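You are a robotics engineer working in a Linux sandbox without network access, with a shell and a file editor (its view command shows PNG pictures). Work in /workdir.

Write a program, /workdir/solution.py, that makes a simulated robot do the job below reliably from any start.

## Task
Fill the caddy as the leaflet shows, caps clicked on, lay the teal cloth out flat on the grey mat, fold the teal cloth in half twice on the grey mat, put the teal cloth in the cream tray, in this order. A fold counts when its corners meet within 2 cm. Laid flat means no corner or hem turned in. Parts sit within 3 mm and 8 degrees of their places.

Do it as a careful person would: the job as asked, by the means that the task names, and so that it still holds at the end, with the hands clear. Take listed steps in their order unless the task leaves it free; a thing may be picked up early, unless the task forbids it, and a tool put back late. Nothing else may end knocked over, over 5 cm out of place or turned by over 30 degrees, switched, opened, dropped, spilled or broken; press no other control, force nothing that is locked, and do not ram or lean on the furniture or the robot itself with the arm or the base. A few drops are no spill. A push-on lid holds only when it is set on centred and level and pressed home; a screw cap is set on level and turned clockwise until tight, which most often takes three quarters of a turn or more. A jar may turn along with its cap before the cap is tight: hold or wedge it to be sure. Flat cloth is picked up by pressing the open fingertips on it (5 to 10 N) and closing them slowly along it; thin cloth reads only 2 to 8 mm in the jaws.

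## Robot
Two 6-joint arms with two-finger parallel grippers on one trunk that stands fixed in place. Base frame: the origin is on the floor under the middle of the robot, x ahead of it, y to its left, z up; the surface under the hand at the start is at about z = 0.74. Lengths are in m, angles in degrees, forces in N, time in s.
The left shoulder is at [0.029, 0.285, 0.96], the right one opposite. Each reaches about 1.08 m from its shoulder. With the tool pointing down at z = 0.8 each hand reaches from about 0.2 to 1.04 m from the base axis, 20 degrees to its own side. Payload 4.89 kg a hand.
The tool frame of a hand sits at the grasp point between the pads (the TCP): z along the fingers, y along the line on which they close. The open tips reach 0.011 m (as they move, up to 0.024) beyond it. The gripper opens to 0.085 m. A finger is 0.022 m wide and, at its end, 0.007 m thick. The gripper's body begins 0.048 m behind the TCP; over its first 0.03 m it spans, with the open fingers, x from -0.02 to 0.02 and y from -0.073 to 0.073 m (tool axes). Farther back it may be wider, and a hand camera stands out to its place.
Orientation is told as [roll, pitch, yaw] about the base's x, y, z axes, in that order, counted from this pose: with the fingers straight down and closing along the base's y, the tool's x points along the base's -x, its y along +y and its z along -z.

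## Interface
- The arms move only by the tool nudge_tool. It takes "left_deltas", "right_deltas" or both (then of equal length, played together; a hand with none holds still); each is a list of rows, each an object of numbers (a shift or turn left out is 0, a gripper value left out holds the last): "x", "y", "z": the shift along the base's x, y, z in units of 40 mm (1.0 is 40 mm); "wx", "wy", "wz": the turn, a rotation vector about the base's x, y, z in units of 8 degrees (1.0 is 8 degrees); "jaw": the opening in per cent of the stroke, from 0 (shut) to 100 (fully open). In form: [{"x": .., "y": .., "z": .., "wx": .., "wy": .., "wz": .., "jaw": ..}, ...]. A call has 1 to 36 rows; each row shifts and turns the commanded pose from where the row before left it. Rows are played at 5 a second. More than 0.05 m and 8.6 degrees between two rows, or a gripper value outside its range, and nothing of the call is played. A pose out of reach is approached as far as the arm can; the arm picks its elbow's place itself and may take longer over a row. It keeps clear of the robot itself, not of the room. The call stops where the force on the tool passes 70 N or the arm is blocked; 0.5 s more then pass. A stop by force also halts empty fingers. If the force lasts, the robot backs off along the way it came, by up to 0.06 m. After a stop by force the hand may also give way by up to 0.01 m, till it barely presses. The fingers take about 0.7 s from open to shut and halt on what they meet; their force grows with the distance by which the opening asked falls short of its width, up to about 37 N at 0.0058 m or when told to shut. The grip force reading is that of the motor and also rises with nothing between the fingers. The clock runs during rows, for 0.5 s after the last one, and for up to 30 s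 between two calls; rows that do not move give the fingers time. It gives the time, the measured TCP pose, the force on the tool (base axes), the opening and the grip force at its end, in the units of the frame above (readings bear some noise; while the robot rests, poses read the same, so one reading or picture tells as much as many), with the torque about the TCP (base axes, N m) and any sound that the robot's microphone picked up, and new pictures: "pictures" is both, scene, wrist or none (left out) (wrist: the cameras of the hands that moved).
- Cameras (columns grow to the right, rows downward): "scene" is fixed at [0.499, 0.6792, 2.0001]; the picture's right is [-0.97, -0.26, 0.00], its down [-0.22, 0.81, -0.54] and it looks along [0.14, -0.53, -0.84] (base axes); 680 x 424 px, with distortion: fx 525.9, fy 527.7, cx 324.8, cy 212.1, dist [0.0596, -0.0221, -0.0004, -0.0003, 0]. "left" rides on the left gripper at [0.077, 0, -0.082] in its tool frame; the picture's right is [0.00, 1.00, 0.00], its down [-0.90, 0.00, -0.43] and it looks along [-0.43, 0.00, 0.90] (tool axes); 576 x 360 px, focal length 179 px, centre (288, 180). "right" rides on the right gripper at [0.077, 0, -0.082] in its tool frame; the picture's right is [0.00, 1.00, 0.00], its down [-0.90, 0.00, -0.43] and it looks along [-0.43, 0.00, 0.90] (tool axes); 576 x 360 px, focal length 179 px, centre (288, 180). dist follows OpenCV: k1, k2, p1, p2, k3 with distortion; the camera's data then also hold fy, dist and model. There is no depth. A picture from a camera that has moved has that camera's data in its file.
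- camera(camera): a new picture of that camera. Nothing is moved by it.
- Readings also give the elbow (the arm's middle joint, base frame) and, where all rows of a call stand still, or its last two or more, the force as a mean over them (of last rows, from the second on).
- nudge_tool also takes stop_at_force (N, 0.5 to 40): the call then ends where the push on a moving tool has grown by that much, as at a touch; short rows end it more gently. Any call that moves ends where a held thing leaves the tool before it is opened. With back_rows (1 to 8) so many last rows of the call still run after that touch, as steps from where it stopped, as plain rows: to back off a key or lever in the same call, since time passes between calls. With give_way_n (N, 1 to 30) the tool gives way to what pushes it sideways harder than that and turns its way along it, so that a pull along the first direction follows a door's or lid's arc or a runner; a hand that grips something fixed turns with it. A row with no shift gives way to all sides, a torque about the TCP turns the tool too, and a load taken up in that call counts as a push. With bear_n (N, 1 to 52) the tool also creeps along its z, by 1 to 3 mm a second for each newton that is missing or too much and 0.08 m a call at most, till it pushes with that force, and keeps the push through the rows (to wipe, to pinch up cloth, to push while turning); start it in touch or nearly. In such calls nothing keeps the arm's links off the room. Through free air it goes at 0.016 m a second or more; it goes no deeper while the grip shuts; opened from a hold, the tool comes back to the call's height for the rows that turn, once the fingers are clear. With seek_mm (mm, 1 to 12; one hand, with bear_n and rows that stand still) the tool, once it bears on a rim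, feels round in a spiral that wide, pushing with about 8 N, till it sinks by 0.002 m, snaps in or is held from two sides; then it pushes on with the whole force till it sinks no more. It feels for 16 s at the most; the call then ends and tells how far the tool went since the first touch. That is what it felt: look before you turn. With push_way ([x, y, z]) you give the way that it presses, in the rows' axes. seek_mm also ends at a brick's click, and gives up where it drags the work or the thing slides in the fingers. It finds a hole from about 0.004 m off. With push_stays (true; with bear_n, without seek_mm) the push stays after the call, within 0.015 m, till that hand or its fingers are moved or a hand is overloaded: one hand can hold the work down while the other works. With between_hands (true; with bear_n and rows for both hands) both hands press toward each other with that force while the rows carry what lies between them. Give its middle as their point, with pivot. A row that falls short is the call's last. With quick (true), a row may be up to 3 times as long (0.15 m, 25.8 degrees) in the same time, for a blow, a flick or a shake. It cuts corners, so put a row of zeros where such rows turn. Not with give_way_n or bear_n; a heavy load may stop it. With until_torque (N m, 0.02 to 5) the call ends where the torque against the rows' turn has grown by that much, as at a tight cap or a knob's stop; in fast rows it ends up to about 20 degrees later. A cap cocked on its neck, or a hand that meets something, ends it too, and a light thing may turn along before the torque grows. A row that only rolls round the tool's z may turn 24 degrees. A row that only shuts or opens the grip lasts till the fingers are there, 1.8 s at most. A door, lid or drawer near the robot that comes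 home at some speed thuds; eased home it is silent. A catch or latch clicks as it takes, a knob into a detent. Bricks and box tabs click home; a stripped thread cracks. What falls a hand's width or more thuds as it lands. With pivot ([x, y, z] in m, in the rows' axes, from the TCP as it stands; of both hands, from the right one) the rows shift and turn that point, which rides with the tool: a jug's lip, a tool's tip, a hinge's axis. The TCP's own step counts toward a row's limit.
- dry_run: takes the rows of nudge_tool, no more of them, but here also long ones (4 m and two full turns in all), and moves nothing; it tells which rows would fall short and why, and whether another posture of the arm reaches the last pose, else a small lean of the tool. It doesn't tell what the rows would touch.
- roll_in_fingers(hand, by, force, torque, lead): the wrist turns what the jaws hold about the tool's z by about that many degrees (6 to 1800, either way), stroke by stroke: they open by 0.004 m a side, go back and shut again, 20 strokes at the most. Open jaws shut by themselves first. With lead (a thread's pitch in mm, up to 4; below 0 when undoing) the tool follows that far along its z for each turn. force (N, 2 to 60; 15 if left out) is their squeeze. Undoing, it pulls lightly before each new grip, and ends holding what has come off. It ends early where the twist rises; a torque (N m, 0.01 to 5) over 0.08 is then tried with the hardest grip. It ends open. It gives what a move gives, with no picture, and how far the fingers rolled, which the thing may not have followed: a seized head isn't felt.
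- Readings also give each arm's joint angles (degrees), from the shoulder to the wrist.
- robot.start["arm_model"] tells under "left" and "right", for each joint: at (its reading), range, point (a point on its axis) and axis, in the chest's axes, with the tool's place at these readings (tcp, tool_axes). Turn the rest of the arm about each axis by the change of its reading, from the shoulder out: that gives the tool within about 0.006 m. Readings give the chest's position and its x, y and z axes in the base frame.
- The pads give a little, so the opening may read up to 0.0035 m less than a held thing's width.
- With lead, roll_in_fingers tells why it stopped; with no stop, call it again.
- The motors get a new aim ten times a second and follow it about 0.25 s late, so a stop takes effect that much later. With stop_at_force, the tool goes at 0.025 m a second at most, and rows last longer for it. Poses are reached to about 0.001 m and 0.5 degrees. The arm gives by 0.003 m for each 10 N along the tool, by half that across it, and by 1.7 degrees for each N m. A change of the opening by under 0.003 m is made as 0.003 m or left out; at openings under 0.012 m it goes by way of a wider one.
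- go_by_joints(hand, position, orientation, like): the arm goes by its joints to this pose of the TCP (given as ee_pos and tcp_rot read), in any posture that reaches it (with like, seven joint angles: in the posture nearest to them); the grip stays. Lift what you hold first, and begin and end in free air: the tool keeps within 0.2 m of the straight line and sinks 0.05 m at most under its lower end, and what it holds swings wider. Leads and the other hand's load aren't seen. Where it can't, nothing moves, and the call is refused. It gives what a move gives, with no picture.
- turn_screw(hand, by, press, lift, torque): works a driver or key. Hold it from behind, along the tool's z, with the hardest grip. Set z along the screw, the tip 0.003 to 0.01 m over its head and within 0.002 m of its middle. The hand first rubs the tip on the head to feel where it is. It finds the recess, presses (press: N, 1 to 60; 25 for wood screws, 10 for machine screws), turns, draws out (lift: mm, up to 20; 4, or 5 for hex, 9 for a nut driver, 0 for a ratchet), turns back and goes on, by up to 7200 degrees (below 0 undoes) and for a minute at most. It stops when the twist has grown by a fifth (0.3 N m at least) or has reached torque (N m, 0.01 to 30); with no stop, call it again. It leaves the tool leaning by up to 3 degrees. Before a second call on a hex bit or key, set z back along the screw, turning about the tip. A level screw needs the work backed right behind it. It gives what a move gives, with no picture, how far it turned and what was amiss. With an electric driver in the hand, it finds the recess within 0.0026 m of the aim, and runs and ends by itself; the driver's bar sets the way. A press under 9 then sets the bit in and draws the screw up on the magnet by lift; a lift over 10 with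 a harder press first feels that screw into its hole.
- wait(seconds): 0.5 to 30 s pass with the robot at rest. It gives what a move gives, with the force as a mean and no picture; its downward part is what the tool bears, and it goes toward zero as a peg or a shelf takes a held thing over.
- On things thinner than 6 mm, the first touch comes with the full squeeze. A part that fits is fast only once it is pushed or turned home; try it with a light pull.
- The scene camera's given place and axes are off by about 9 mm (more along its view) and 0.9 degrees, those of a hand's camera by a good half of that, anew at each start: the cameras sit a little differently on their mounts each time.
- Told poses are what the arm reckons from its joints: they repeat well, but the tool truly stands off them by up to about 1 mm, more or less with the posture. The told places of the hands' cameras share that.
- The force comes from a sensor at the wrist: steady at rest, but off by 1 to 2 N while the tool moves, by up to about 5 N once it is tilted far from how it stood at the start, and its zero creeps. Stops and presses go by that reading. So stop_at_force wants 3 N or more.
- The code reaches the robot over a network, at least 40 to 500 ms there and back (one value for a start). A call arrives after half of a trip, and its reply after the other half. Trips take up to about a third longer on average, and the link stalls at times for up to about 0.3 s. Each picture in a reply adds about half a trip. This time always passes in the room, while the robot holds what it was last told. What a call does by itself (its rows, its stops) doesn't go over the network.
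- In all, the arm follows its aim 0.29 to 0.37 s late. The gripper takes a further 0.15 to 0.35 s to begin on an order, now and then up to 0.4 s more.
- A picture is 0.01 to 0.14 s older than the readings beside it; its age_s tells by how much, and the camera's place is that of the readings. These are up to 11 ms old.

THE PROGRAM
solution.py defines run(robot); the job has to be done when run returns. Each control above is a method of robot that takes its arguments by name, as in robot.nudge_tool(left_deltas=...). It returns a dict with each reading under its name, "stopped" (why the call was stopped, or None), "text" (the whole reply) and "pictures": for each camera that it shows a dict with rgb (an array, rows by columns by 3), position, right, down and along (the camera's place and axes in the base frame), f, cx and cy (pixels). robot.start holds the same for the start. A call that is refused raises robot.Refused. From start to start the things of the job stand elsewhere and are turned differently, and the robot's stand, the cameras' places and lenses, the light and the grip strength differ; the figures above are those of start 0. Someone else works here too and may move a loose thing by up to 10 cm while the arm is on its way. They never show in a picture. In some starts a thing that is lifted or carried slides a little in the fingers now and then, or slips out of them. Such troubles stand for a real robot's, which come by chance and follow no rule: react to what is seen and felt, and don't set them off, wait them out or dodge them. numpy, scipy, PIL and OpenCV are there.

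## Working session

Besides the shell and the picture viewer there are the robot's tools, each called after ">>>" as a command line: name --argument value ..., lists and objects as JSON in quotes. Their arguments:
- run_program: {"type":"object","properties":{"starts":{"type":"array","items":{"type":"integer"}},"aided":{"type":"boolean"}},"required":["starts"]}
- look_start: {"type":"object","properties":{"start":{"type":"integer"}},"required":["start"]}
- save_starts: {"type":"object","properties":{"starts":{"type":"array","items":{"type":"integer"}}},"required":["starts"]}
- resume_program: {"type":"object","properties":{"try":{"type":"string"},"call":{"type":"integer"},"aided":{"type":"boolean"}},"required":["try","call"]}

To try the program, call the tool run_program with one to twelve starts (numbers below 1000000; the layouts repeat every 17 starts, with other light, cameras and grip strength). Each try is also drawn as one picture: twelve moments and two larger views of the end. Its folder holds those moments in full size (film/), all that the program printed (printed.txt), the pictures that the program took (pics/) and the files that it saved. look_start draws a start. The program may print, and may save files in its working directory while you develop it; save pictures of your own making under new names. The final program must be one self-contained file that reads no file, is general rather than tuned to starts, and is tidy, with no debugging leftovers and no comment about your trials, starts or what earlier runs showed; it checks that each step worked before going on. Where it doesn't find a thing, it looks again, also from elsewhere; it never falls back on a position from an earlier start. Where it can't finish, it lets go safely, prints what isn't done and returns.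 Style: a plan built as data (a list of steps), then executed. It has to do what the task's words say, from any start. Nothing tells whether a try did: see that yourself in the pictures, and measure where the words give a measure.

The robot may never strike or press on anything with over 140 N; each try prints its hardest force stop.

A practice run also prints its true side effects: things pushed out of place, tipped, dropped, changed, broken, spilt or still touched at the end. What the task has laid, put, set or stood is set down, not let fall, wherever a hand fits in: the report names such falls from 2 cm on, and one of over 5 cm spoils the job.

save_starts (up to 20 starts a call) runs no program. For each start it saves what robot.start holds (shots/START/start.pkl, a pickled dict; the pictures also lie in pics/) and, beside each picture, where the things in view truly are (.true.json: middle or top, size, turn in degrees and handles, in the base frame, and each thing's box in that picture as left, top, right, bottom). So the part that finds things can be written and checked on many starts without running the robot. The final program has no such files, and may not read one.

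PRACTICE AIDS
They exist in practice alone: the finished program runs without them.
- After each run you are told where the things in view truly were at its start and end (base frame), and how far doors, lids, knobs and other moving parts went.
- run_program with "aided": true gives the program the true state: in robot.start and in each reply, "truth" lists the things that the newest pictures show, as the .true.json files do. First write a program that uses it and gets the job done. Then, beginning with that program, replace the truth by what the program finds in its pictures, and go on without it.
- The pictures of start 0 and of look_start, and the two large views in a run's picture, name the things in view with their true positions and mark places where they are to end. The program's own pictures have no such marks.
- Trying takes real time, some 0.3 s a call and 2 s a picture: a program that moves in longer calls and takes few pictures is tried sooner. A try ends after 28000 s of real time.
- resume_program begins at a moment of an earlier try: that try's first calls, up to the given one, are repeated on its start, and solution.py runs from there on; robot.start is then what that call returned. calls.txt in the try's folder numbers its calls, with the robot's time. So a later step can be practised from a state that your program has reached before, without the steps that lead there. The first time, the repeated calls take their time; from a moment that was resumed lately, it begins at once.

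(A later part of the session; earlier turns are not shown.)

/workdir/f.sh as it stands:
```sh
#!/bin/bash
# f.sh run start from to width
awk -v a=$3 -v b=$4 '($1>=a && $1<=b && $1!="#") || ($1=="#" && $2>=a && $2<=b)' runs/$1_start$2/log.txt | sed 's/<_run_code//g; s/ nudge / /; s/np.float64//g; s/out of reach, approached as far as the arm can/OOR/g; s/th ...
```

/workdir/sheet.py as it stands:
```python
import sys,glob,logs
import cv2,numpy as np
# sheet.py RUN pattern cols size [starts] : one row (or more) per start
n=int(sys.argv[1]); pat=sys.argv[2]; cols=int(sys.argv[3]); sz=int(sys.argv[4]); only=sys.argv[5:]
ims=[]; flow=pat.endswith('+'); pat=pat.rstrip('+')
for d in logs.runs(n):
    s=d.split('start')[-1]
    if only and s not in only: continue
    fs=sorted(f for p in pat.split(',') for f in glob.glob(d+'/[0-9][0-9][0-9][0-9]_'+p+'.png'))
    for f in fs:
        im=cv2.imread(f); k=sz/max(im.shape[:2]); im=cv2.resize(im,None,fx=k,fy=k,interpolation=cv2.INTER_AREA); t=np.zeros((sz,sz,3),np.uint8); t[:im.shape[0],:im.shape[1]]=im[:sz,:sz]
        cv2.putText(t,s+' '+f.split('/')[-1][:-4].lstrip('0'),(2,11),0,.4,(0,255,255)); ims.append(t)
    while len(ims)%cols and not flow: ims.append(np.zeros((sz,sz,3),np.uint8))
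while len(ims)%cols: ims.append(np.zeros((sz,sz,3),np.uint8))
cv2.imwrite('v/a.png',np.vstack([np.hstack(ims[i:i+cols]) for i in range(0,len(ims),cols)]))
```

```bash
cd /workdir && ./f.sh 037 1 100 170 190 | grep -E "lift_grip|carry|LOST|70 N|force" | cut -c1-190 | head -24; grep -E "70 N|passed|passes" runs/037_start1/log.txt | cut -c1-330; python3 sheet.py 37 'trail,laid+' 7 228 1
```

```text
105 216.9 shift<lift_grip  L [0.8251, -0.1254, 0.7839] [0.1, -10.0, -72.7] F[-0.64, -0.07, 0.41] g0.0043 42.2 
107 220.5 shift<carry  L [0.8177, -0.1214, 0.946] [7.3, -10.3, -73.1] F[-16.76, 12.66, -30.55] g0.0028 43.1 
# 107 LOST the hand is held up
124 252.6 shift<lift_grip  L [0.749, -0.0078, 0.7834] [0.2, 0.3, -101.7] F[-0.7, -0.35, -1.52] g0.0037 43.2 
126 255.7 shift<carry  L [0.7489, -0.0078, 0.968] [0.3, -0.3, -101.2] F[-0.57, 0.41, 2.26] g0.0 34.6 stopped in row 7 (left hand): the held thing left the tool; 
127 257.2 shift<carry  L [0.7495, -0.0078, 0.9659] [0.0, -0.2, -101.7] F[0.33, 0.33, 0.25] g0.0 34.2 
# 127 LOST the cloth slipped from the fingers
140 282.4 shift<lift_grip  L [0.8014, -0.0706, 0.7834] [0.2, 0.0, -84.7] F[0.17, 0.22, 0.16] g0.0015 42.3 
142 285.9 shift<carry  L [0.7999, -0.0696, 0.9666] [3.9, -3.1, -84.7] F[-0.24, 0.02, 0.2] g0.0015 43.2 
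143 288.0 shift<carry  L [0.7814, -0.1474, 1.1846] [26.7, -23.4, -90.1] F[0.1, -0.6, 0.1] g0.0 34.8 stopped in row 7 (left hand): the held thing left the tool; 
144 289.5 shift<carry  L [0.7804, -0.1474, 1.1856] [26.8, -23.5, -90.2] F[-0.34, -0.5, -0.18] g0.0 34.3 
# 144 LOST the cloth slipped from the fingers
157 316.4 shift<lift_grip  L [0.7662, -0.0375, 0.7819] [-0.4, 0.1, -103.0] F[-1.91, 0.27, -0.9] g0.004 42.5 
159 319.7 shift<carry  L [0.7664, -0.0374, 0.9661] [0.3, 0.0, -103.0] F[-0.72, 0.49, -1.63] g0.0 34.6 stopped in row 7 (left hand): the held thing left the tool; 
160 321.2 shift<carry  L [0.7663, -0.0372, 0.9662] [0.3, 0.0, -103.0] F[0.3, 0.18, 0.23] g0.0 34.2 
# 160 LOST the cloth slipped from the fingers
72 148.5 nudge shift<carry  L [0.7226, -0.0283, 0.8135] [0.4, -1.4, -4.1] F[-0.6, 0.3, 0.1] g0.0 35.0 R [0.7897, -0.2721, 0.8565] [0.3, 0.0, -31.2] F[-0.5, 0.1, 0.5] g0.0019 43.0 stopped in row 4 (left hand): the force on the tool passed its limit at 70 N (the readings are from after the stop); the commanded pose is now the mea
```

View /workdir/v/a.png

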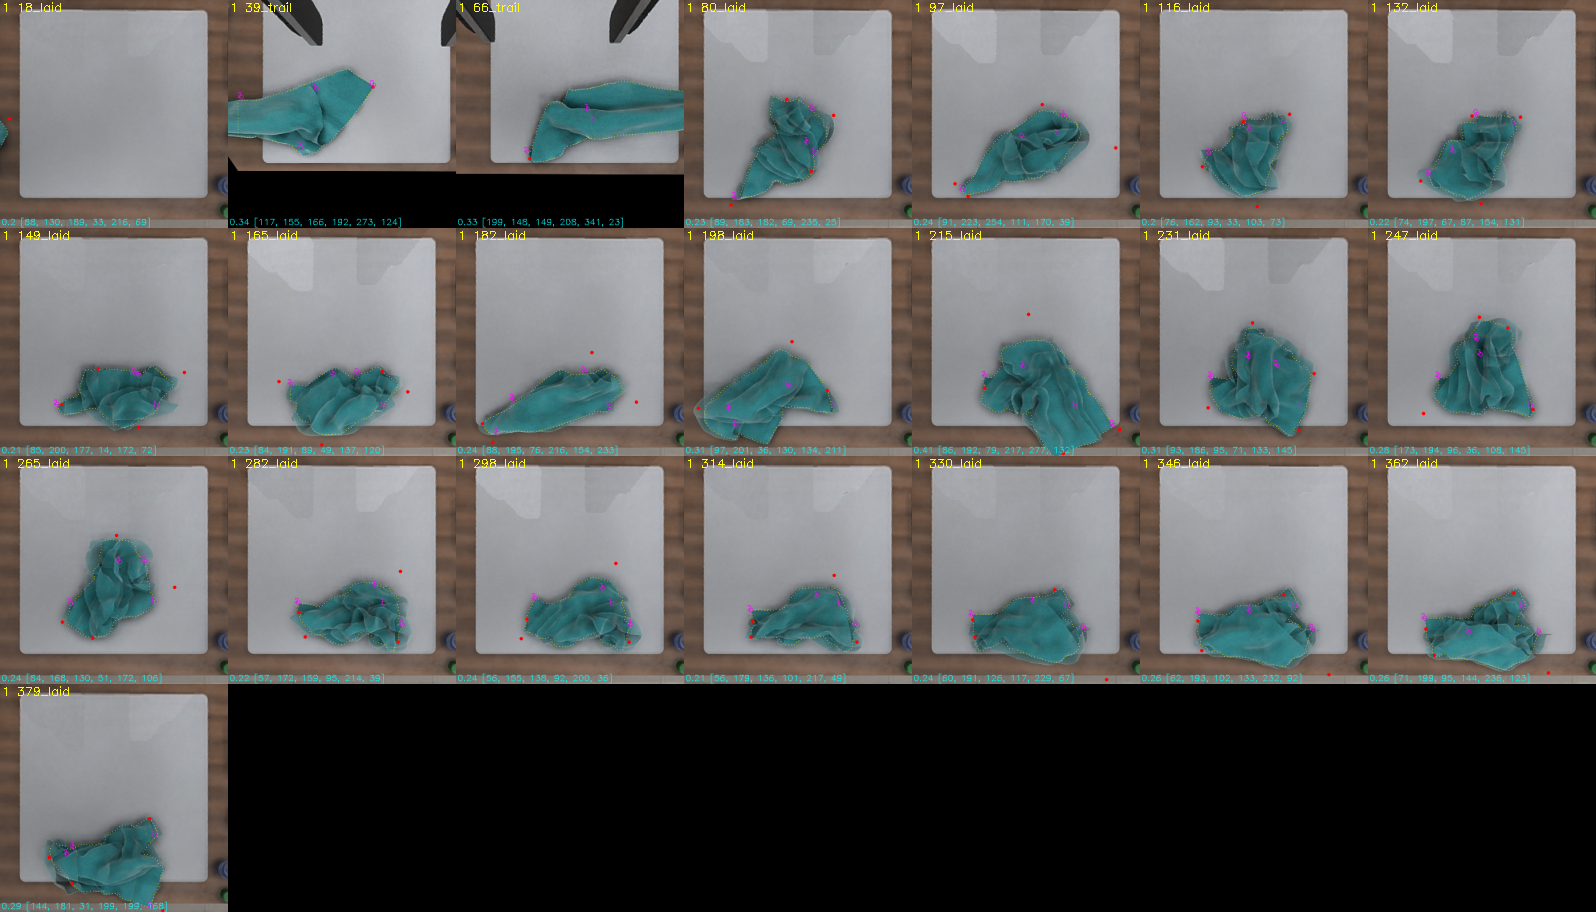

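```bash
cd /workdir && grep -h "lift_grip\|shift<pinch " runs/026_*/log.txt runs/037_*/log.txt | grep -oE "F\[[^]]*\]" | awk -F'[][,]' '{n++; if($4<-3) c++} END{print n,c}'; python3 - <<'E'
import glob,cv2,numpy as np
ims=[]
for s in (7,8,11,12,15,10,14):
    d=f'runs/037_start{s}/'; g=lambda p:sorted(glob.glob(d+'[0-9]*_'+p+'.png'))
    for f in (g('fold1')[-1],g('bare')[-1],g('pin')[1],g('hang')[1],g('fold2')[-1]):
        im=cv2.imread(f)
        if 'bare' in f: 
            im=im[60:340,60:340]; im=np.clip((im.astype(np.float32)-[130,125,45])*2.5+[130,125,45],0,255).astype(np.uint8)
        im=cv2.resize(im,(240,240),interpolation=cv2.INTER_AREA); cv2.putText(im,f'{s} '+f.split('/')[-1][:-4].lstrip('0'),(2,12),0,.45,(0,255,255),1); ims.append(im)
cv2.imwrite('v/a.png',np.hstack([np.vstack(ims[i:i+5]) for i in range(0,len(ims),5)]))
E
```

```text
424 1
```

View /workdir/v/a.png

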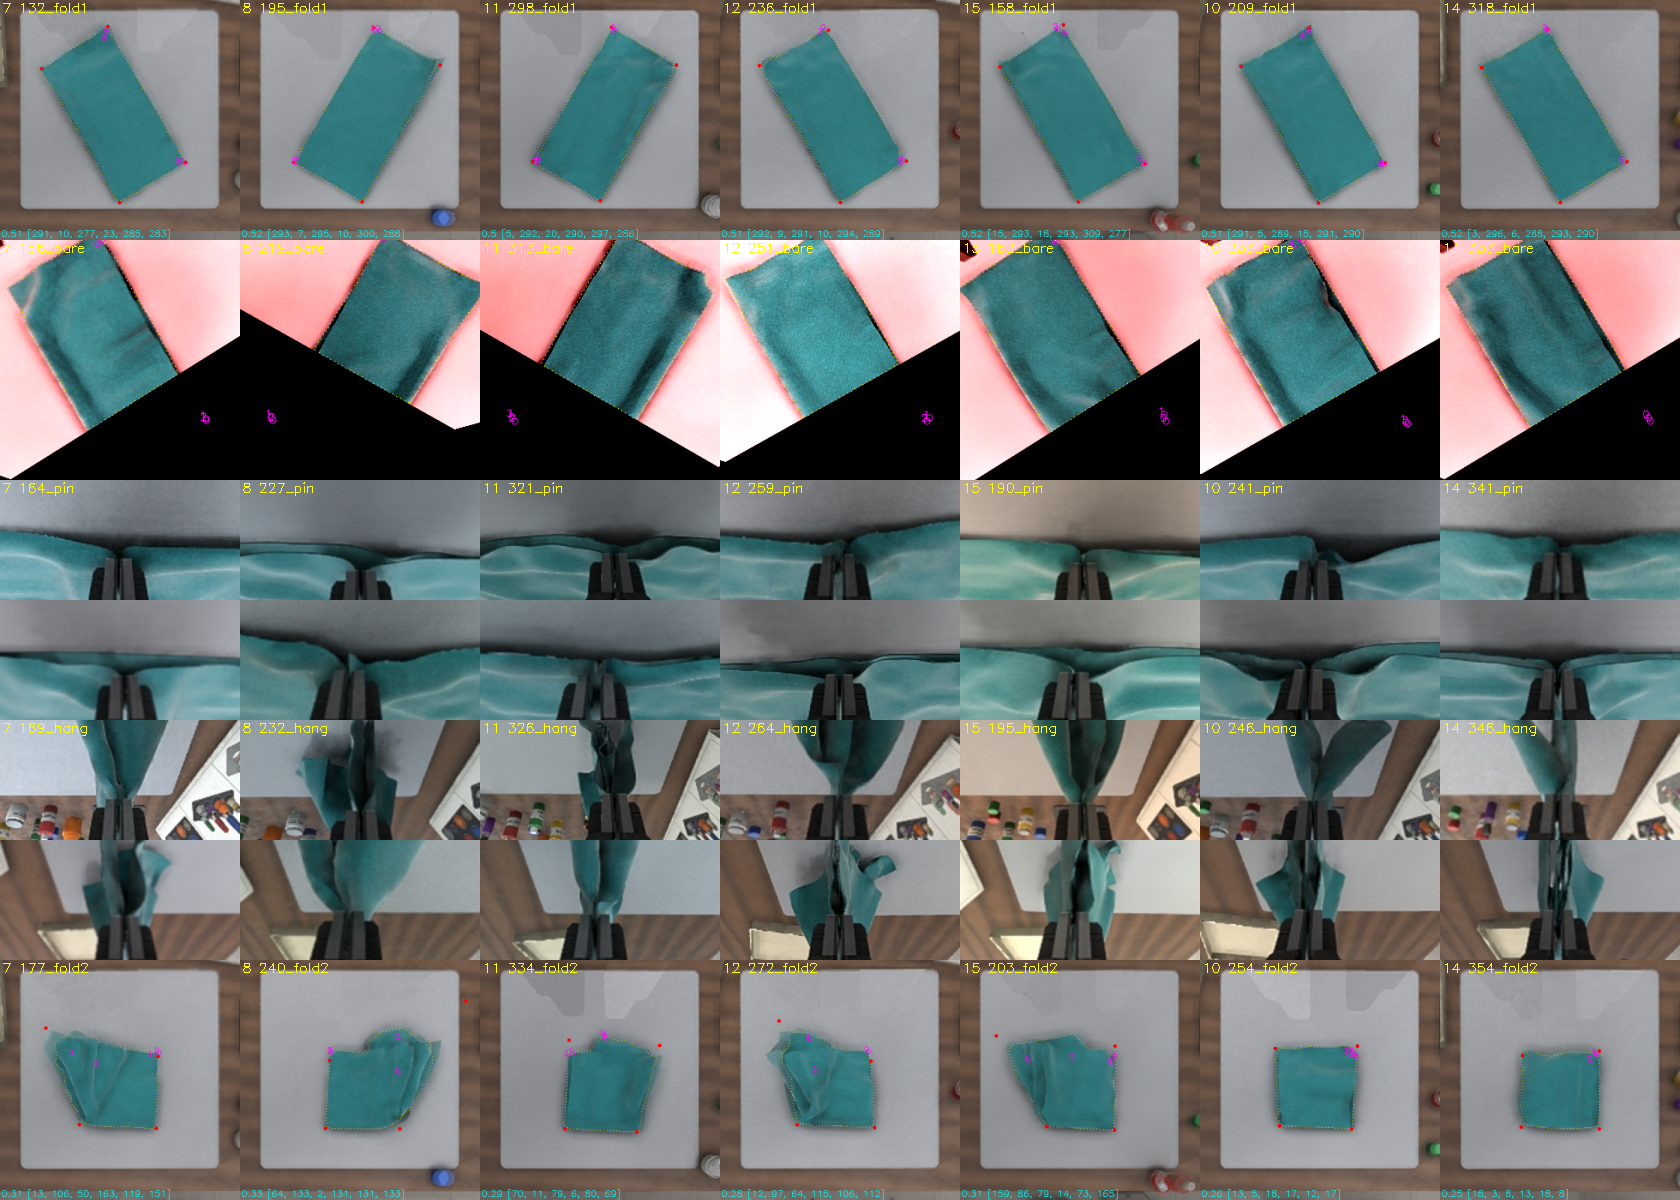

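```bash
cd /workdir && for s in 10 14 12 8; do echo == $s; awk '/DONE lay_flat/{f=1} f' runs/037_start$s/log.txt | grep -E "^# [0-9]+ (ERR|bared|gaps|quad|tray|DONE)" | sed 's/np.float64//g; s/[(),]//g' | cut -c1-150; done
```

```text
== 10
# 185 DONE lay_flat 392.6
# 194 gaps {'left': 0.0029 5.6 'right': 0.0029 4.5}
# 201 ERR [11 148 34.0 -6 -144 32.0 -10 -143 30.0 5 140 40.0]
# 209 quad [0.1489 0.3008 0.1493 0.2975] 0.0018 [-0.0025 -0.0005  0.004   0.0033] 0.7 -60 [-0.0109  0.0118] 0.2981505991957089 0.2932737232925707
# 209 ERR [5 146 16.0 5 -146 5.0 -1 -145 4.0 -9 144 11.0]
# 209 DONE fold_once 442.9
# 215 ERR [6 146 16.0 4 -146 5.0 -1 -145 4.0 -9 144 11.0]
# 224 ERR [4 143 17.0 4 -142 6.0 2 -143 5.0 -10 142 12.0]
# 224 bared 0.01 0.0065 0.0025
# 233 ERR [4 141 16.0 2 -139 6.0 4 -142 6.0 -10 140 11.0]
# 233 bared 0.0075 -0.0003 0.0096
# 239 gaps {'left': 0.0023 8.9 'right': 0.0029 6.3}
# 246 ERR [19 -5 43.0 -15 2 33.0 -16 -5 25.0 12 9 35.0]
# 254 quad [0.1477 0.139  0.1586 0.1579] 0.0018 [0.006  0.0041 0.0016 0.0142] 0.6 -1 [-0.0346  0.0071]
# 254 ERR [-4 -8 11.0 -1 1 1.0 3 -2 2.0 1 9 17.0]
# 254 DONE fold_again 536.8
== 14
# 294 DONE lay_flat 549.6
# 303 gaps {'left': 0.0029 4.7 'right': 0.0026 24.9}
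# 310 ERR [-3 -144 35.0 -5 -146 30.0 3 149 32.0 5 141 35.0]
# 318 quad [0.1464 0.299  0.1496 0.296 ] 0.0035 [ 0.0052 -0.002   0.0025  0.0069] 0.4 -59 [-0.0112  0.0104] 0.29553048425778683 0.29540619733141926
# 318 ERR [0 -145 2.0 -2 -147 1.0 0 149 1.0 2 143 3.0]
# 318 DONE fold_once 591.6
# 324 ERR [-1 -145 2.0 -4 -147 1.0 2 149 1.0 3 143 3.0]
# 333 ERR [-2 -142 4.0 -2 -147 3.0 3 148 1.0 1 141 4.0]
# 333 bared 0.01 0.0006 0.0084
# 339 gaps {'left': 0.0019 4.6 'right': 0.0035 4.6}
# 346 ERR [-6 5 39.0 -9 -10 35.0 7 -4 32.0 7 8 44.0]
# 354 quad [0.1372 0.15   0.1493 0.1472] 0.0046 [-0.0013  0.0103  0.0083  0.0093] 1.7 -1 [-0.0413 -0.0019]
# 354 ERR [-9 7 9.0 2 -5 1.0 5 -3 1.0 2 0 8.0]
# 354 DONE fold_again 657.2
# 358 tray Squarecentre=array[0.8773 0.3965] yaw=0.0 0.56435394 {'name': 'cream tray' 'centre': [0.879 0.391 0.751] 'size': [0.21 0.21 0.022] 'yaw': -
# 367 gaps {'left': 0.0026 4.1}
# 369 ERR [-8 7 10.0 2 -4 1.0 4 -1 1.0 3 -1 16.0]
# 380 ERR [-3 2 4.0 16 -1 3.0 18 4 5.0 -31 -6 7.0]
# 381 DONE put_in_tray 702.6
== 12
# 212 DONE lay_flat 442.8
# 221 gaps {'left': 0.0027 3.6 'right': 0.0027 5.4}
# 228 ERR [-1 147 44.0 8 -143 33.0 3 -147 32.0 -11 143 37.0]
# 236 quad [0.1478 0.3048 0.1491 0.2912] 0.0026 [0.0041 0.0082 0.0035 0.0078] 1.0 -60 [-0.0107  0.0117] 0.29556819117730326 0.292410640969351
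# 236 ERR [2 147 3.0 7 -145 1.0 -1 -147 4.0 -8 145 1.0]
# 236 DONE fold_once 491.6
# 242 ERR [0 147 3.0 9 -145 1.0 1 -147 4.0 -10 145 1.0]
# 251 ERR [-1 143 3.0 7 -143 3.0 3 -145 4.0 -9 145 1.0]
# 251 bared 0.01 0.0034 0.0056
# 257 gaps {'left': 0.0048 19.4 'right': 0.002 20.3}
# 264 ERR [29 -58 35.0 27 -53 36.0 -60 50 12.0 3 61 1.0]
# 272 quad [0.202  0.1489 0.1278 0.1927] 0.0145 [0.0332 0.0065 0.0049 0.0017] 21.6 7 [-0.0271  0.018 ]
# 272 ERR [6 -55 2.0 -5 -49 1.0 -32 45 4.0 31 58 1.0]
== 8
# 171 DONE lay_flat 345.6
# 180 gaps {'left': 0.0026 32.8 'right': 0.0026 32.2}
# 187 ERR [-8 -150 41.0 3 144 32.0 6 151 30.0 -1 -145 47.0]
# 195 quad [0.1512 0.3006 0.1458 0.2994] 0.0016 [0.0044 0.0016 0.0071 0.0078] 0.6 60 [-0.0098 -0.0148] 0.2958482311742924 0.2916728703727971
# 195 ERR [-8 -150 1.0 3 144 1.0 4 151 2.0 1 -145 1.0]
# 195 DONE fold_once 390.3
# 201 ERR [-9 -150 1.0 3 144 1.0 5 151 2.0 0 -145 1.0]
# 210 ERR [-7 -150 1.0 5 144 1.0 4 148 2.0 -2 -142 1.0]
# 210 bared 0.01 0.0072 0.0018
# 219 ERR [-6 -150 1.0 7 144 1.0 2 146 2.0 -4 -140 1.0]
# 219 bared 0.0082 0.0012 0.008
# 225 gaps {'left': 0.0019 33.2 'right': 0.0019 33.1}
# 232 ERR [2 -63 1.0 -58 -64 1.0 21 66 33.0 35 61 35.0]
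# 240 quad [0.1303 0.1421 0.2756 0.2849] 0.0641 [-0.0003  0.0045  0.0146  0.107 ] 35.4 -20 [-0.0203 -0.0392]
# 240 ERR [29 -65 1.0 -35 -64 1.0 2 64 1.0 4 64 2.0]
```

```bash
cd /workdir && python3 - <<'E'
import glob,cv2,numpy as np
d='runs/037_start14/'
ims=[cv2.imread(sorted(glob.glob(d+'[0-9]*_'+p+'.png'))[-1]) for p in ('fold2','pin','tray','end')]
fs=sorted(glob.glob('runs/037_start10/pics/*_left.png'),key=lambda f:int(f.split('/')[-1].split('_')[0]))[-4:]
b=[cv2.resize(cv2.imread(f),(400,250)) for f in fs]
cv2.imwrite('v/a.png',np.vstack([np.hstack(ims),np.hstack(b)]))
E
./f.sh 037 14 362 381 170 | grep -v "^#"
```

```text
362 667.1 fly<capped  R [0.6134, -0.2652, 0.9495] [0.0, 0.0, 0.4] F[0.1, -0.1, 0.5] g0.0848 0.1 
363 670.6 fly<capped  L [0.6339, 0.0654, 0.8003] [-2.2, 0.1, 88.6] F[0.5, 0.1, -0.4] g0.04 0.0 
364 672.2 shift<scoop  L [0.6339, 0.0653, 0.7714] [-2.0, -0.2, 88.5] F[0.77, -0.01, 0.55] g0.04 0.1 
365 673.9 scoop<put_in_tray  L [0.634, 0.0653, 0.766] [-2.4, -0.2, 88.6] F[0.03, 0.58, 5.18] g0.0403 0.6 
366 676.2 scoop<put_in_tray  L [0.6525, 0.0641, 0.7689] [-1.0, 0.4, 89.0] F[-4.64, -1.41, 7.96] g0.0032 5.5 
367 677.7 shift<lift_grip  L [0.6532, 0.0648, 0.7822] [-1.3, 0.0, 89.0] F[0.17, 0.3, -0.1] g0.0026 4.1 
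370 680.9 put_in_tray  L [0.6284, 0.144, 0.8] [-2.2, 0.1, 46.0] F[-0.2, -0.4, -0.7] g0.0026 3.4 
371 683.9 put_in_tray  L [0.7019, 0.1961, 0.8011] [-1.8, 0.1, -10.4] F[0.1, 0.1, -0.2] g0.0026 3.8 
372 686.9 put_in_tray  L [0.8006, 0.1964, 0.8007] [-2.2, -0.2, -58.6] F[-0.1, -0.6, -0.5] g0.0026 3.4 
373 689.9 put_in_tray  L [0.8725, 0.2232, 0.8119] [-1.9, 0.2, -60.3] F[0.0, -0.7, -0.2] g0.0026 3.7 
374 692.8 put_in_tray  L [0.8729, 0.3224, 0.8183] [-2.0, 0.0, -22.5] F[0.5, -0.8, 0.1] g0.0026 3.3 
375 695.8 put_in_tray  L [0.8728, 0.4229, 0.7874] [-2.2, 0.0, -7.8] F[0.1, -0.2, -0.1] g0.0026 3.2 
376 697.3 put_in_tray  L [0.8722, 0.4446, 0.781] [-1.9, -0.2, -5.9] F[0.0, -0.7, 0.0] g0.0026 3.5 
377 698.7 set_gap<release  L [0.8722, 0.4446, 0.781] [-1.9, -0.2, -5.9] F[0.14, -0.41, 0.01] g0.0403 0.0 
378 700.0 shift<release  L [0.8717, 0.4456, 0.8304] [-1.9, -0.2, -5.9] F[0.4, -0.1, 0.4] g0.0403 0.1 
379 702.6 fly<capped  L [0.8378, 0.3971, 0.951] [0.1, 0.2, 0.3] F[0.4, 0.3, -0.1] g0.0851 0.1 
```

View /workdir/v/a.png

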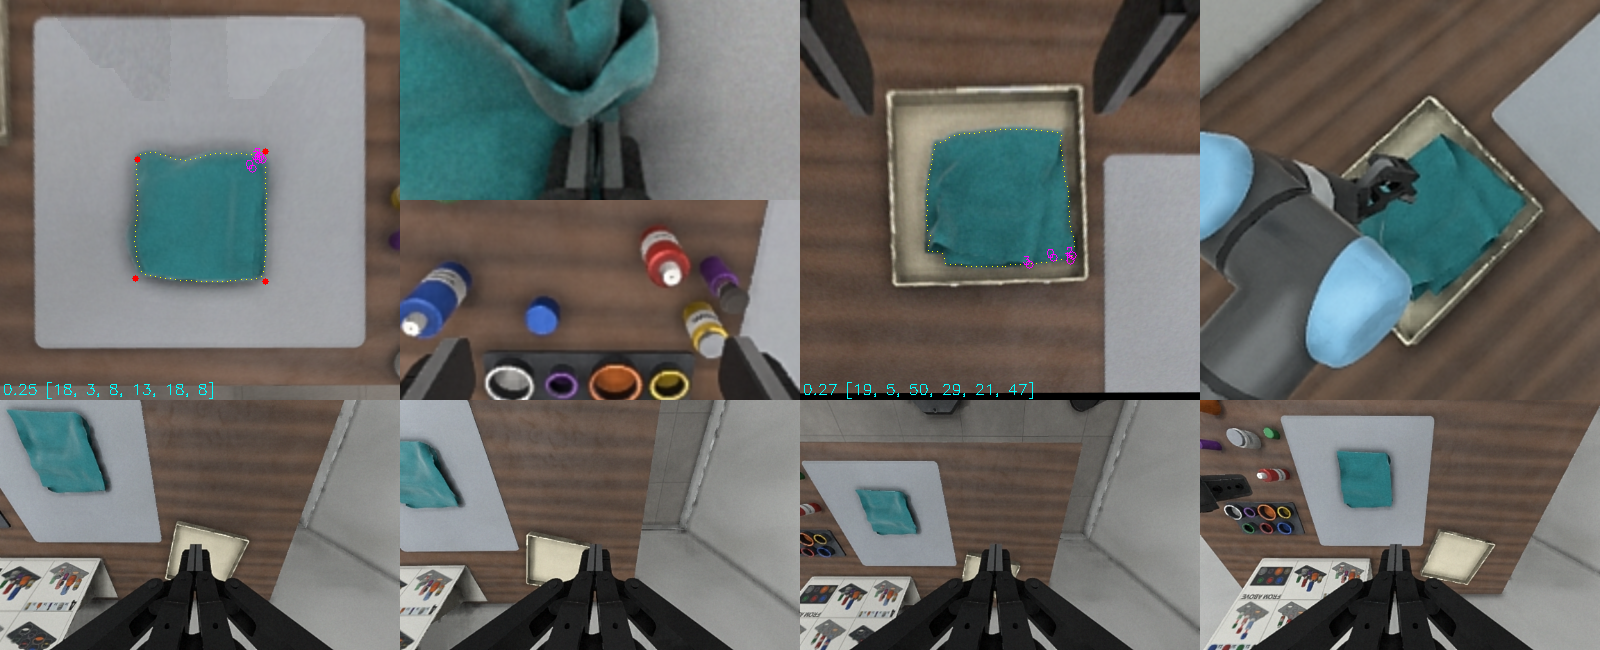

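```bash
cd /workdir; ls dev; wc -l dev/*.py; cat dev/a_geom.py dev/b_view.py
```

```text
a_geom.py
b_view.py
c_rig.py
d_parts.py
devlog.py
e1.py
e2.py
e_room.py
f_caddy.py
g_cloth.py
h_handle.py
i_spread.py
j_fold.py
k_tray.py
lib0.py
x_c1.py
x_c2.py
x_c3.py
x_c4.py
x_c5.py
x_c6.py
x_c7.py
x_caddy.py
x_cal.py
x_f1.py
x_f2.py
x_f3.py
x_f4.py
x_f5.py
x_i1.py
x_i2.py
x_p1.py
x_s1.py
x_s2.py
x_util.py
   113 dev/a_geom.py
   240 dev/b_view.py
   118 dev/c_rig.py
   222 dev/d_parts.py
    66 dev/devlog.py
    18 dev/e1.py
    23 dev/e2.py
    82 dev/e_room.py
   211 dev/f_caddy.py
   123 dev/g_cloth.py
   150 dev/h_handle.py
   296 dev/i_spread.py
   101 dev/j_fold.py
    69 dev/k_tray.py
    56 dev/lib0.py
    56 dev/x_c1.py
    24 dev/x_c2.py
    28 dev/x_c3.py
    36 dev/x_c4.py
    22 dev/x_c5.py
    15 dev/x_c6.py
    10 dev/x_c7.py
     9 dev/x_caddy.py
    18 dev/x_cal.py
    27 dev/x_f1.py
    16 dev/x_f2.py
    13 dev/x_f3.py
     5 dev/x_f4.py
     5 dev/x_f5.py
    31 dev/x_i1.py
    29 dev/x_i2.py
    11 dev/x_p1.py
    20 dev/x_s1.py
     9 dev/x_s2.py
    50 dev/x_util.py
  2322 total
"""Fills the cleaning caddy, then spreads the teal cloth, folds it twice and puts it in the tray."""
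from collections import namedtuple

import cv2
import numpy as np
from scipy import ndimage
from scipy.optimize import least_squares
from scipy.spatial.transform import Rotation

HANDS = ("left", "right")
OTHER = {"left": "right", "right": "left"}
SIDE = {"left": 1.0, "right": -1.0}
UP = np.array([0.0, 0.0, 1.0])
FINGERS_DOWN = np.diag([-1.0, 1.0, -1.0])
STROKE = 0.085

TABLE_Z = 0.74
MAT_SIDE, MAT_Z = 0.38, TABLE_Z + 0.002


class Failed(Exception):
    """A step can't be finished."""


# ---------------------------------------------------------------- geometry

def unit(v):
    return np.asarray(v, float) / max(np.linalg.norm(v), 1e-12)


def dist(a, b):
    return float(np.linalg.norm(np.subtract(a, b)))


def at(xy, z):
    return np.array([xy[0], xy[1], z], float)


def heading(degrees):
    return np.array([np.cos(np.radians(degrees)), np.sin(np.radians(degrees))])


def frame(degrees):
    return np.column_stack([heading(degrees), heading(degrees + 90)])


def bearing(v):
    return float(np.degrees(np.arctan2(v[1], v[0])))


def wrap(degrees, period=360.0):
    return (degrees + period / 2) % period - period / 2


def across(v):
    return np.array([-v[1], v[0]])


def turn(rotvec_degrees):
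    return Rotation.from_rotvec(rotvec_degrees, degrees=True).as_matrix()


def rotvec(matrix):
    return Rotation.from_matrix(matrix).as_rotvec(degrees=True)


def down(yaw=0.0, lean=(0.0, 0.0)):
    """Tool axes with the fingers down; lean is the way they point off plumb, its length in degrees."""
    return turn([lean[1], -lean[0], 0.0]) @ turn(yaw * UP) @ FINGERS_DOWN


def tip_reach(gap):
    """How far the finger tips stand beyond the TCP at this opening."""
    link = 0.0572
    return 0.024 - link + np.sqrt(link ** 2 - (gap / 2 - 0.005) ** 2)


class ArmModel:
    """Kinematics of one arm, to tell beforehand which poses it reaches."""

    def __init__(self, model, chest_position, chest_axes):
        chest = np.array(chest_axes, float).T
        self.used = [i for i, axis in enumerate(model["axis"]) if np.any(axis)]
        self.zero = np.array(model["at"])[self.used]
        self.range = np.array(model["range"])[self.used]
        self.points = np.array(model["point"])[self.used] @ chest.T + chest_position
        self.axes = np.array(model["axis"])[self.used] @ chest.T
        self.tcp = chest @ model["tcp"] + chest_position
        self.tool = chest @ np.array(model["tool_axes"]).T

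    def forward(self, joints):
        rotation, shift, axes, points = np.eye(3), np.zeros(3), [], []
        for step, axis, point in zip(turn(self.axes * (joints - self.zero)[:, None]), self.axes, self.points):
            axes.append(rotation @ axis)
            points.append(rotation @ point + shift)
            shift = shift + rotation @ (point - step @ point)
            rotation = rotation @ step
        return rotation @ self.tcp + shift, rotation @ self.tool, np.array(axes), np.array(points)

    def solve(self, position, axes, joints):
        """Joint angles for the pose, near the given ones; None if it is out of easy reach."""
        for _ in range(40):
            tcp, tool, joint_axes, points = self.forward(joints)
            error = np.r_[position - tcp, 0.3 * np.radians(rotvec(axes @ tool.T))]
            if np.linalg.norm(error) < 3e-4:
                within = np.all((joints > self.range[:, 0] + 3) & (joints < self.range[:, 1] - 3))
                return joints if within and joints[2] > 16 and 20 < joints[4] < 160 else None
            jacobian = np.vstack([np.cross(joint_axes, tcp - points).T, 0.3 * joint_axes.T])
            step = np.degrees(np.linalg.solve(jacobian.T @ jacobian + 1e-4 * np.eye(6), jacobian.T @ error))
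            joints = joints + step * min(1.0, 20 / np.abs(step).max())
        return None


# ---------------------------------------------------------------- pictures

MAT_GREY = np.array([160.0, 162.0, 166.0])
# Hue, half its range, and the saturation from which it counts.
HUES = {"red": (0, 12, 0.5), "orange": (24, 12, 0.58), "yellow": (50, 15, 0.48), "green": (128, 32, 0.3),
        "teal": (183, 13, 0.26), "blue": (222, 20, 0.36), "purple": (278, 32, 0.3)}


def ramp(value, zero, one):
    return np.clip((value - zero) / (one - zero), 0, 1)


def disc(radius):
    y, x = np.mgrid[-int(radius):int(radius) + 1, -int(radius):int(radius) + 1]
    return (np.hypot(x, y) <= radius).astype(np.uint8)


class Camera:
    """What has been learnt of a camera: how it really sits on its mount, and its colour cast."""

    def __init__(self):
        self.mount = np.zeros(6)
        self.gain = np.ones(3)


class View:
    """One picture, with the means to go between its pixels and the base frame."""

    def __init__(self, picture, camera, gap=None):
        self.raw = np.asarray(picture["rgb"], np.float32)
        self.camera = camera
        self.told_axes = Rotation.from_matrix(
            np.column_stack([picture["right"], picture["down"], picture["along"]])).as_matrix()
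        self.told_origin = np.array(picture["position"], float)
        self.focal = np.array([picture["f"], picture.get("fy", picture["f"])])
        self.centre = np.array([picture["cx"], picture["cy"]]) - 0.5
        self.radial = np.asarray(picture.get("dist", np.zeros(5)))[:2]
        self.gap = gap
        self.clear = np.ones(self.raw.shape[:2], np.float32)
        self.refresh()

    def refresh(self):
        self.axes, self.origin = self.pose(self.camera.mount)
        self.rgb = self.raw * self.camera.gain.astype(np.float32)
        self.colours = {}
        if self.gap is not None:
            self.hide_gripper(self.gap)

    def pose(self, mount):
        return self.told_axes @ turn(mount[3:]), self.told_origin + self.told_axes @ mount[:3]

    def hide_gripper(self, gap):
        """Marks the pixels that a hand's own gripper may cover."""
        to_camera = np.array([[0.0, 1.0, 0.0], [-0.903, 0.0, -0.43], [-0.43, 0.0, 0.903]])
        half, tip, mount = gap / 2, tip_reach(gap), self.camera.mount
        boxes = [((-0.022, 0.022), (-0.04, 0.04), (-0.075, -0.046))]
        for s in (-1, 1):
            boxes.append(((-0.011, 0.011), (s * half, s * (half + 0.007)), (tip - 0.04, tip - 0.003)))
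            boxes.append(((-0.008, 0.008), (s * half, s * (half + 0.014)), (tip - 0.04, tip - 0.012)))
            boxes.append(((-0.014, 0.014), (s * 0.7 * half, s * (half + 0.028)), (-0.06, tip - 0.041)))
        covered = np.zeros(self.raw.shape[:2], np.uint8)
        for box in boxes:
            corners = np.array(np.meshgrid(*box)).reshape(3, -1).T
            q = ((corners - [0.077, 0.0, -0.082]) @ to_camera.T - mount[:3]) @ turn(mount[3:])
            pixels = q[:, :2] / q[:, 2:] * self.focal + self.centre
            cv2.fillConvexPoly(covered, cv2.convexHull(np.round(pixels).astype(np.int32)), 1)
        self.clear = 1 - cv2.dilate(covered, disc(3 if mount.any() else 18)).astype(np.float32)

    def colour(self, name):
        """How surely each pixel has this colour, from 0 to 1."""
        if name not in self.colours:
            hue, saturation, value = cv2.split(cv2.cvtColor(cv2.GaussianBlur(self.rgb, (0, 0), 0.5), cv2.COLOR_RGB2HSV))
            if name == "pale":
                likeness = ramp(saturation, 0.26, 0.14) * ramp(value, 70, 100)
            elif name == "wood":
                likeness = ramp(np.abs(wrap(hue - 18)), 25, 15) * ramp(saturation, 0.18, 0.26) * ramp(value, 35, 55)
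            elif name == "cream":
                likeness = ramp(np.abs(wrap(hue - 46)), 22, 14) * ramp(saturation, 0.04, 0.09) * ramp(value, 55, 85)
            elif name == "edge":
                likeness = ramp(cv2.morphologyEx(np.log(value * (1 - saturation) + 10), cv2.MORPH_GRADIENT, disc(1)), 0.04, 0.2)
            else:
                middle, width, least = HUES[name]
                likeness = (ramp(np.abs(wrap(hue - middle)), 1.3 * width, 0.7 * width)
                            * ramp(saturation, least - 0.09, least + 0.09) * ramp(saturation * value, 8, 20))
            self.colours[name] = likeness.astype(np.float32)
        return self.colours[name]

    def project(self, points, mount=None):
        axes, origin = (self.axes, self.origin) if mount is None else self.pose(mount)
        q = (np.asarray(points) - origin) @ axes
        flat = q[..., :2] / np.maximum(q[..., 2:], 1e-4)
        r2 = np.minimum((flat ** 2).sum(-1, keepdims=True), 1.5)
        return flat * (1 + self.radial[0] * r2 + self.radial[1] * r2 ** 2) * self.focal + self.centre

    def rays(self, pixels, mount=None):
        axes = self.axes if mount is None else self.pose(mount)[0]
        flat = (np.asarray(pixels, float) - self.centre) / self.focal
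        r2 = (flat ** 2).sum(-1, keepdims=True)
        flat = flat / (1 + self.radial[0] * r2 + self.radial[1] * r2 ** 2)
        return np.concatenate([flat, np.ones_like(r2)], -1) @ axes.T

    def on_plane(self, pixels, z, mount=None):
        origin = self.origin if mount is None else self.pose(mount)[1]
        rays = self.rays(pixels, mount)
        return (origin + rays * (z - origin[2]) / np.minimum(rays[..., 2:], -1e-6))[..., :2]

    def sample(self, pixels, image=None):
        """The image (the colours, if none is given) at these pixels; zero outside the picture."""
        image = self.rgb if image is None else image
        flat = np.clip(pixels, -9, 9999).reshape(-1, 2).astype(np.float32)
        padded = np.pad(flat, ((0, -len(flat) % 1024), (0, 0))).reshape(-1, 1024, 2)
        values = cv2.remap(image, padded, None, cv2.INTER_LINEAR)
        return values.reshape(-1, *image.shape[2:])[:len(flat)].reshape(pixels.shape[:-1] + image.shape[2:])

    def sees(self, pixels):
        return self.sample(pixels, self.clear) > 0.99


class Grid:
    """A rectangle of the table as a raster: rows run along x, columns along y."""

    def __init__(self, low, high, cell):
        self.low, self.cell = np.array(low, float), cell
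        self.xy = np.stack(np.meshgrid(np.arange(low[0], high[0], cell), np.arange(low[1], high[1], cell),
                                       indexing="ij"), -1)

    def pixels(self, view, z):
        return view.project(lifted(self.xy, z))

    def best(self, score):
        return self.xy[np.unravel_index(np.argmax(score), score.shape)].copy()

    def index(self, xy):
        return (np.asarray(xy) - self.low) / self.cell

    def read(self, image, xy):
        return ndimage.map_coordinates(np.asarray(image, np.float32), np.moveaxis(self.index(xy), -1, 0), order=1)


def lifted(xy, z):
    return np.concatenate([xy, np.broadcast_to(z, xy.shape[:-1])[..., None]], -1)


def square_outline(centre, yaw, side, count, margin):
    """Points along the four sides of a square, and the outward direction at each."""
    normals = np.repeat([heading(yaw + 90 * k) for k in range(4)], count, 0)
    along = np.tile(np.linspace(-1, 1, count) * (side / 2 - margin), 4)[:, None]
    return centre + normals * side / 2 + along * normals[:, ::-1] * [-1, 1], normals


def square_search(grid, image, side, band):
    """Centre, yaw and contrast of the square that is highest in the image just inside its edge, against outside."""
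    reach = int(0.75 * side / grid.cell) + int(band / grid.cell) + 1
    offsets = np.stack(np.mgrid[-reach:reach + 1, -reach:reach + 1], -1) * grid.cell
    found = []
    for yaw in np.arange(-45, 45, 3.0):
        edge = np.maximum(np.abs(offsets @ heading(yaw)), np.abs(offsets @ heading(yaw + 90))) - side / 2
        inside, outside = (edge < 0) & (edge > -band), (edge > 0) & (edge < band)
        kernel = (inside / inside.sum() - outside / outside.sum()).astype(np.float32)
        score = cv2.filter2D(image.astype(np.float32), -1, kernel, borderType=cv2.BORDER_CONSTANT)
        found.append((score.max(), yaw, grid.best(score)))
    contrast, yaw, centre = max(found, key=lambda f: f[0])
    return centre, yaw, contrast


def edge_pixels(view, image, points, normals, reach):
    """Where the image falls most steeply on the way outward through each point: pixels, and by how much it falls."""
    start = view.project(points)
    way = view.project(points + normals * 1e-3) - start
    span = np.clip(np.linalg.norm(way, axis=-1, keepdims=True) * reach / 1e-3, 2.0, 25.0)
    way = way / np.maximum(np.linalg.norm(way, axis=-1, keepdims=True), 1e-9)
    pixels = start[:, None] + (np.linspace(-1, 1, 41) * span)[..., None] * way[:, None]
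    fall = view.sample(pixels - 0.8 * way[:, None], image) - view.sample(pixels + 0.8 * way[:, None], image)
    top = fall.max(1, keepdims=True)
    peak = np.argmax(fall, 1)
    close = np.abs(np.arange(41) - peak[:, None]) * span / 20 < 1.8
    weight = np.clip(fall - 0.6 * top, 0, None) * close + 1e-9
    found = (pixels * weight[..., None]).sum(1) / weight.sum(1, keepdims=True)
    seen = view.sees(found - 3 * way) & view.sees(found + 3 * way) & (peak > 0) & (peak < 40)
    return found, np.where(seen, top[:, 0], 0.0), way


def warmth(rgb):
    return (rgb[..., 0] - rgb[..., 2]) / (rgb[..., 0] + rgb[..., 2] + 10)


Square = namedtuple("Square", "centre yaw")


def find_mat(views):
    """The grey mat, roughly: a square of its size that is paler and cooler than the wood around it."""
    grid = Grid((0.1, -0.9), (1.4, 0.9), 0.005)
    total, count = 0.0, 0.0
    for view in views:
        pixels = grid.pixels(view, MAT_Z)
        rgb, seen = view.sample(pixels), view.sees(pixels)
        wood = np.clip((warmth(rgb) - 0.08) / 0.08, 0, 1)
        pale = np.clip((rgb.min(-1) - 90) / 30, 0, 1) * (1 - wood)
        total, count = total + (pale - wood) * seen, count + seen
    centre, yaw, contrast = square_search(grid, total / np.maximum(count, 1), MAT_SIDE, 0.025)
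    return Square(centre, yaw) if contrast > 0.7 else None


def calibrate(camera, views, mat):
    """Fits the camera's mount and the mat's place to the mat's edges in several views; None if they don't agree."""
    values = np.r_[camera.mount, mat.centre, mat.yaw, MAT_SIDE]
    spread = np.r_[[0.006] * 3, [0.8] * 3]
    for reach, tolerance in ((0.03, 3.0), (0.012, 0.7), (0.004, 0.3), (0.003, 0.2)):
        points, normals = square_outline(values[6:8], values[8], values[9], 60, 0.025)
        sides, edges = np.repeat(np.arange(4), 60), []
        for view in views:
            found, fall, way = edge_pixels(view, view.rgb[..., 2].copy(), lifted(points, MAT_Z), lifted(normals, 0), reach)
            inner, outer = view.sample(found - 3 * way), view.sample(found + 3 * way)
            good = (fall > 20) & (warmth(outer) - warmth(inner) > 0.1) & (inner.min(1) > 90)
            size = np.linalg.norm(view.on_plane(found + way, MAT_Z) - view.on_plane(found, MAT_Z), axis=1)
            edges.append((view, found[good], sides[good], size[good]))

        def misfit(v):
            outward = np.array([heading(v[8] + 90 * k) for k in range(4)])
            off = [(((view.on_plane(found, MAT_Z, v[:6]) - v[6:8]) * outward[side]).sum(1) - v[9] / 2) / size
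                   for view, found, side, size in edges]
            return np.concatenate(off + [0.2 * v[:6] / spread, [0.2 * (v[9] - MAT_SIDE) / 0.001]])

        fit = least_squares(misfit, values, loss="cauchy", f_scale=tolerance, x_scale=np.r_[spread, 0.01, 0.01, 1, 0.01])
        values = fit.x
        camera.mount = values[:6]
        for view in views:
            view.refresh()
    if np.sum(np.abs(fit.fun) < 0.4) < 80 * len(views):
        camera.mount = np.zeros(6)
        return None
    inside = lifted(square_outline(values[6:8], values[8], 0.6 * MAT_SIDE, 30, 0)[0], MAT_Z)
    greys = np.vstack([v.sample(v.project(inside), v.raw)[v.sees(v.project(inside))] for v in views])
    camera.gain = MAT_GREY / np.median(greys, 0)
    for view in views:
        view.refresh()
    calibrate.fit = fit  #DEV
    return Square(values[6:8], values[8])
```

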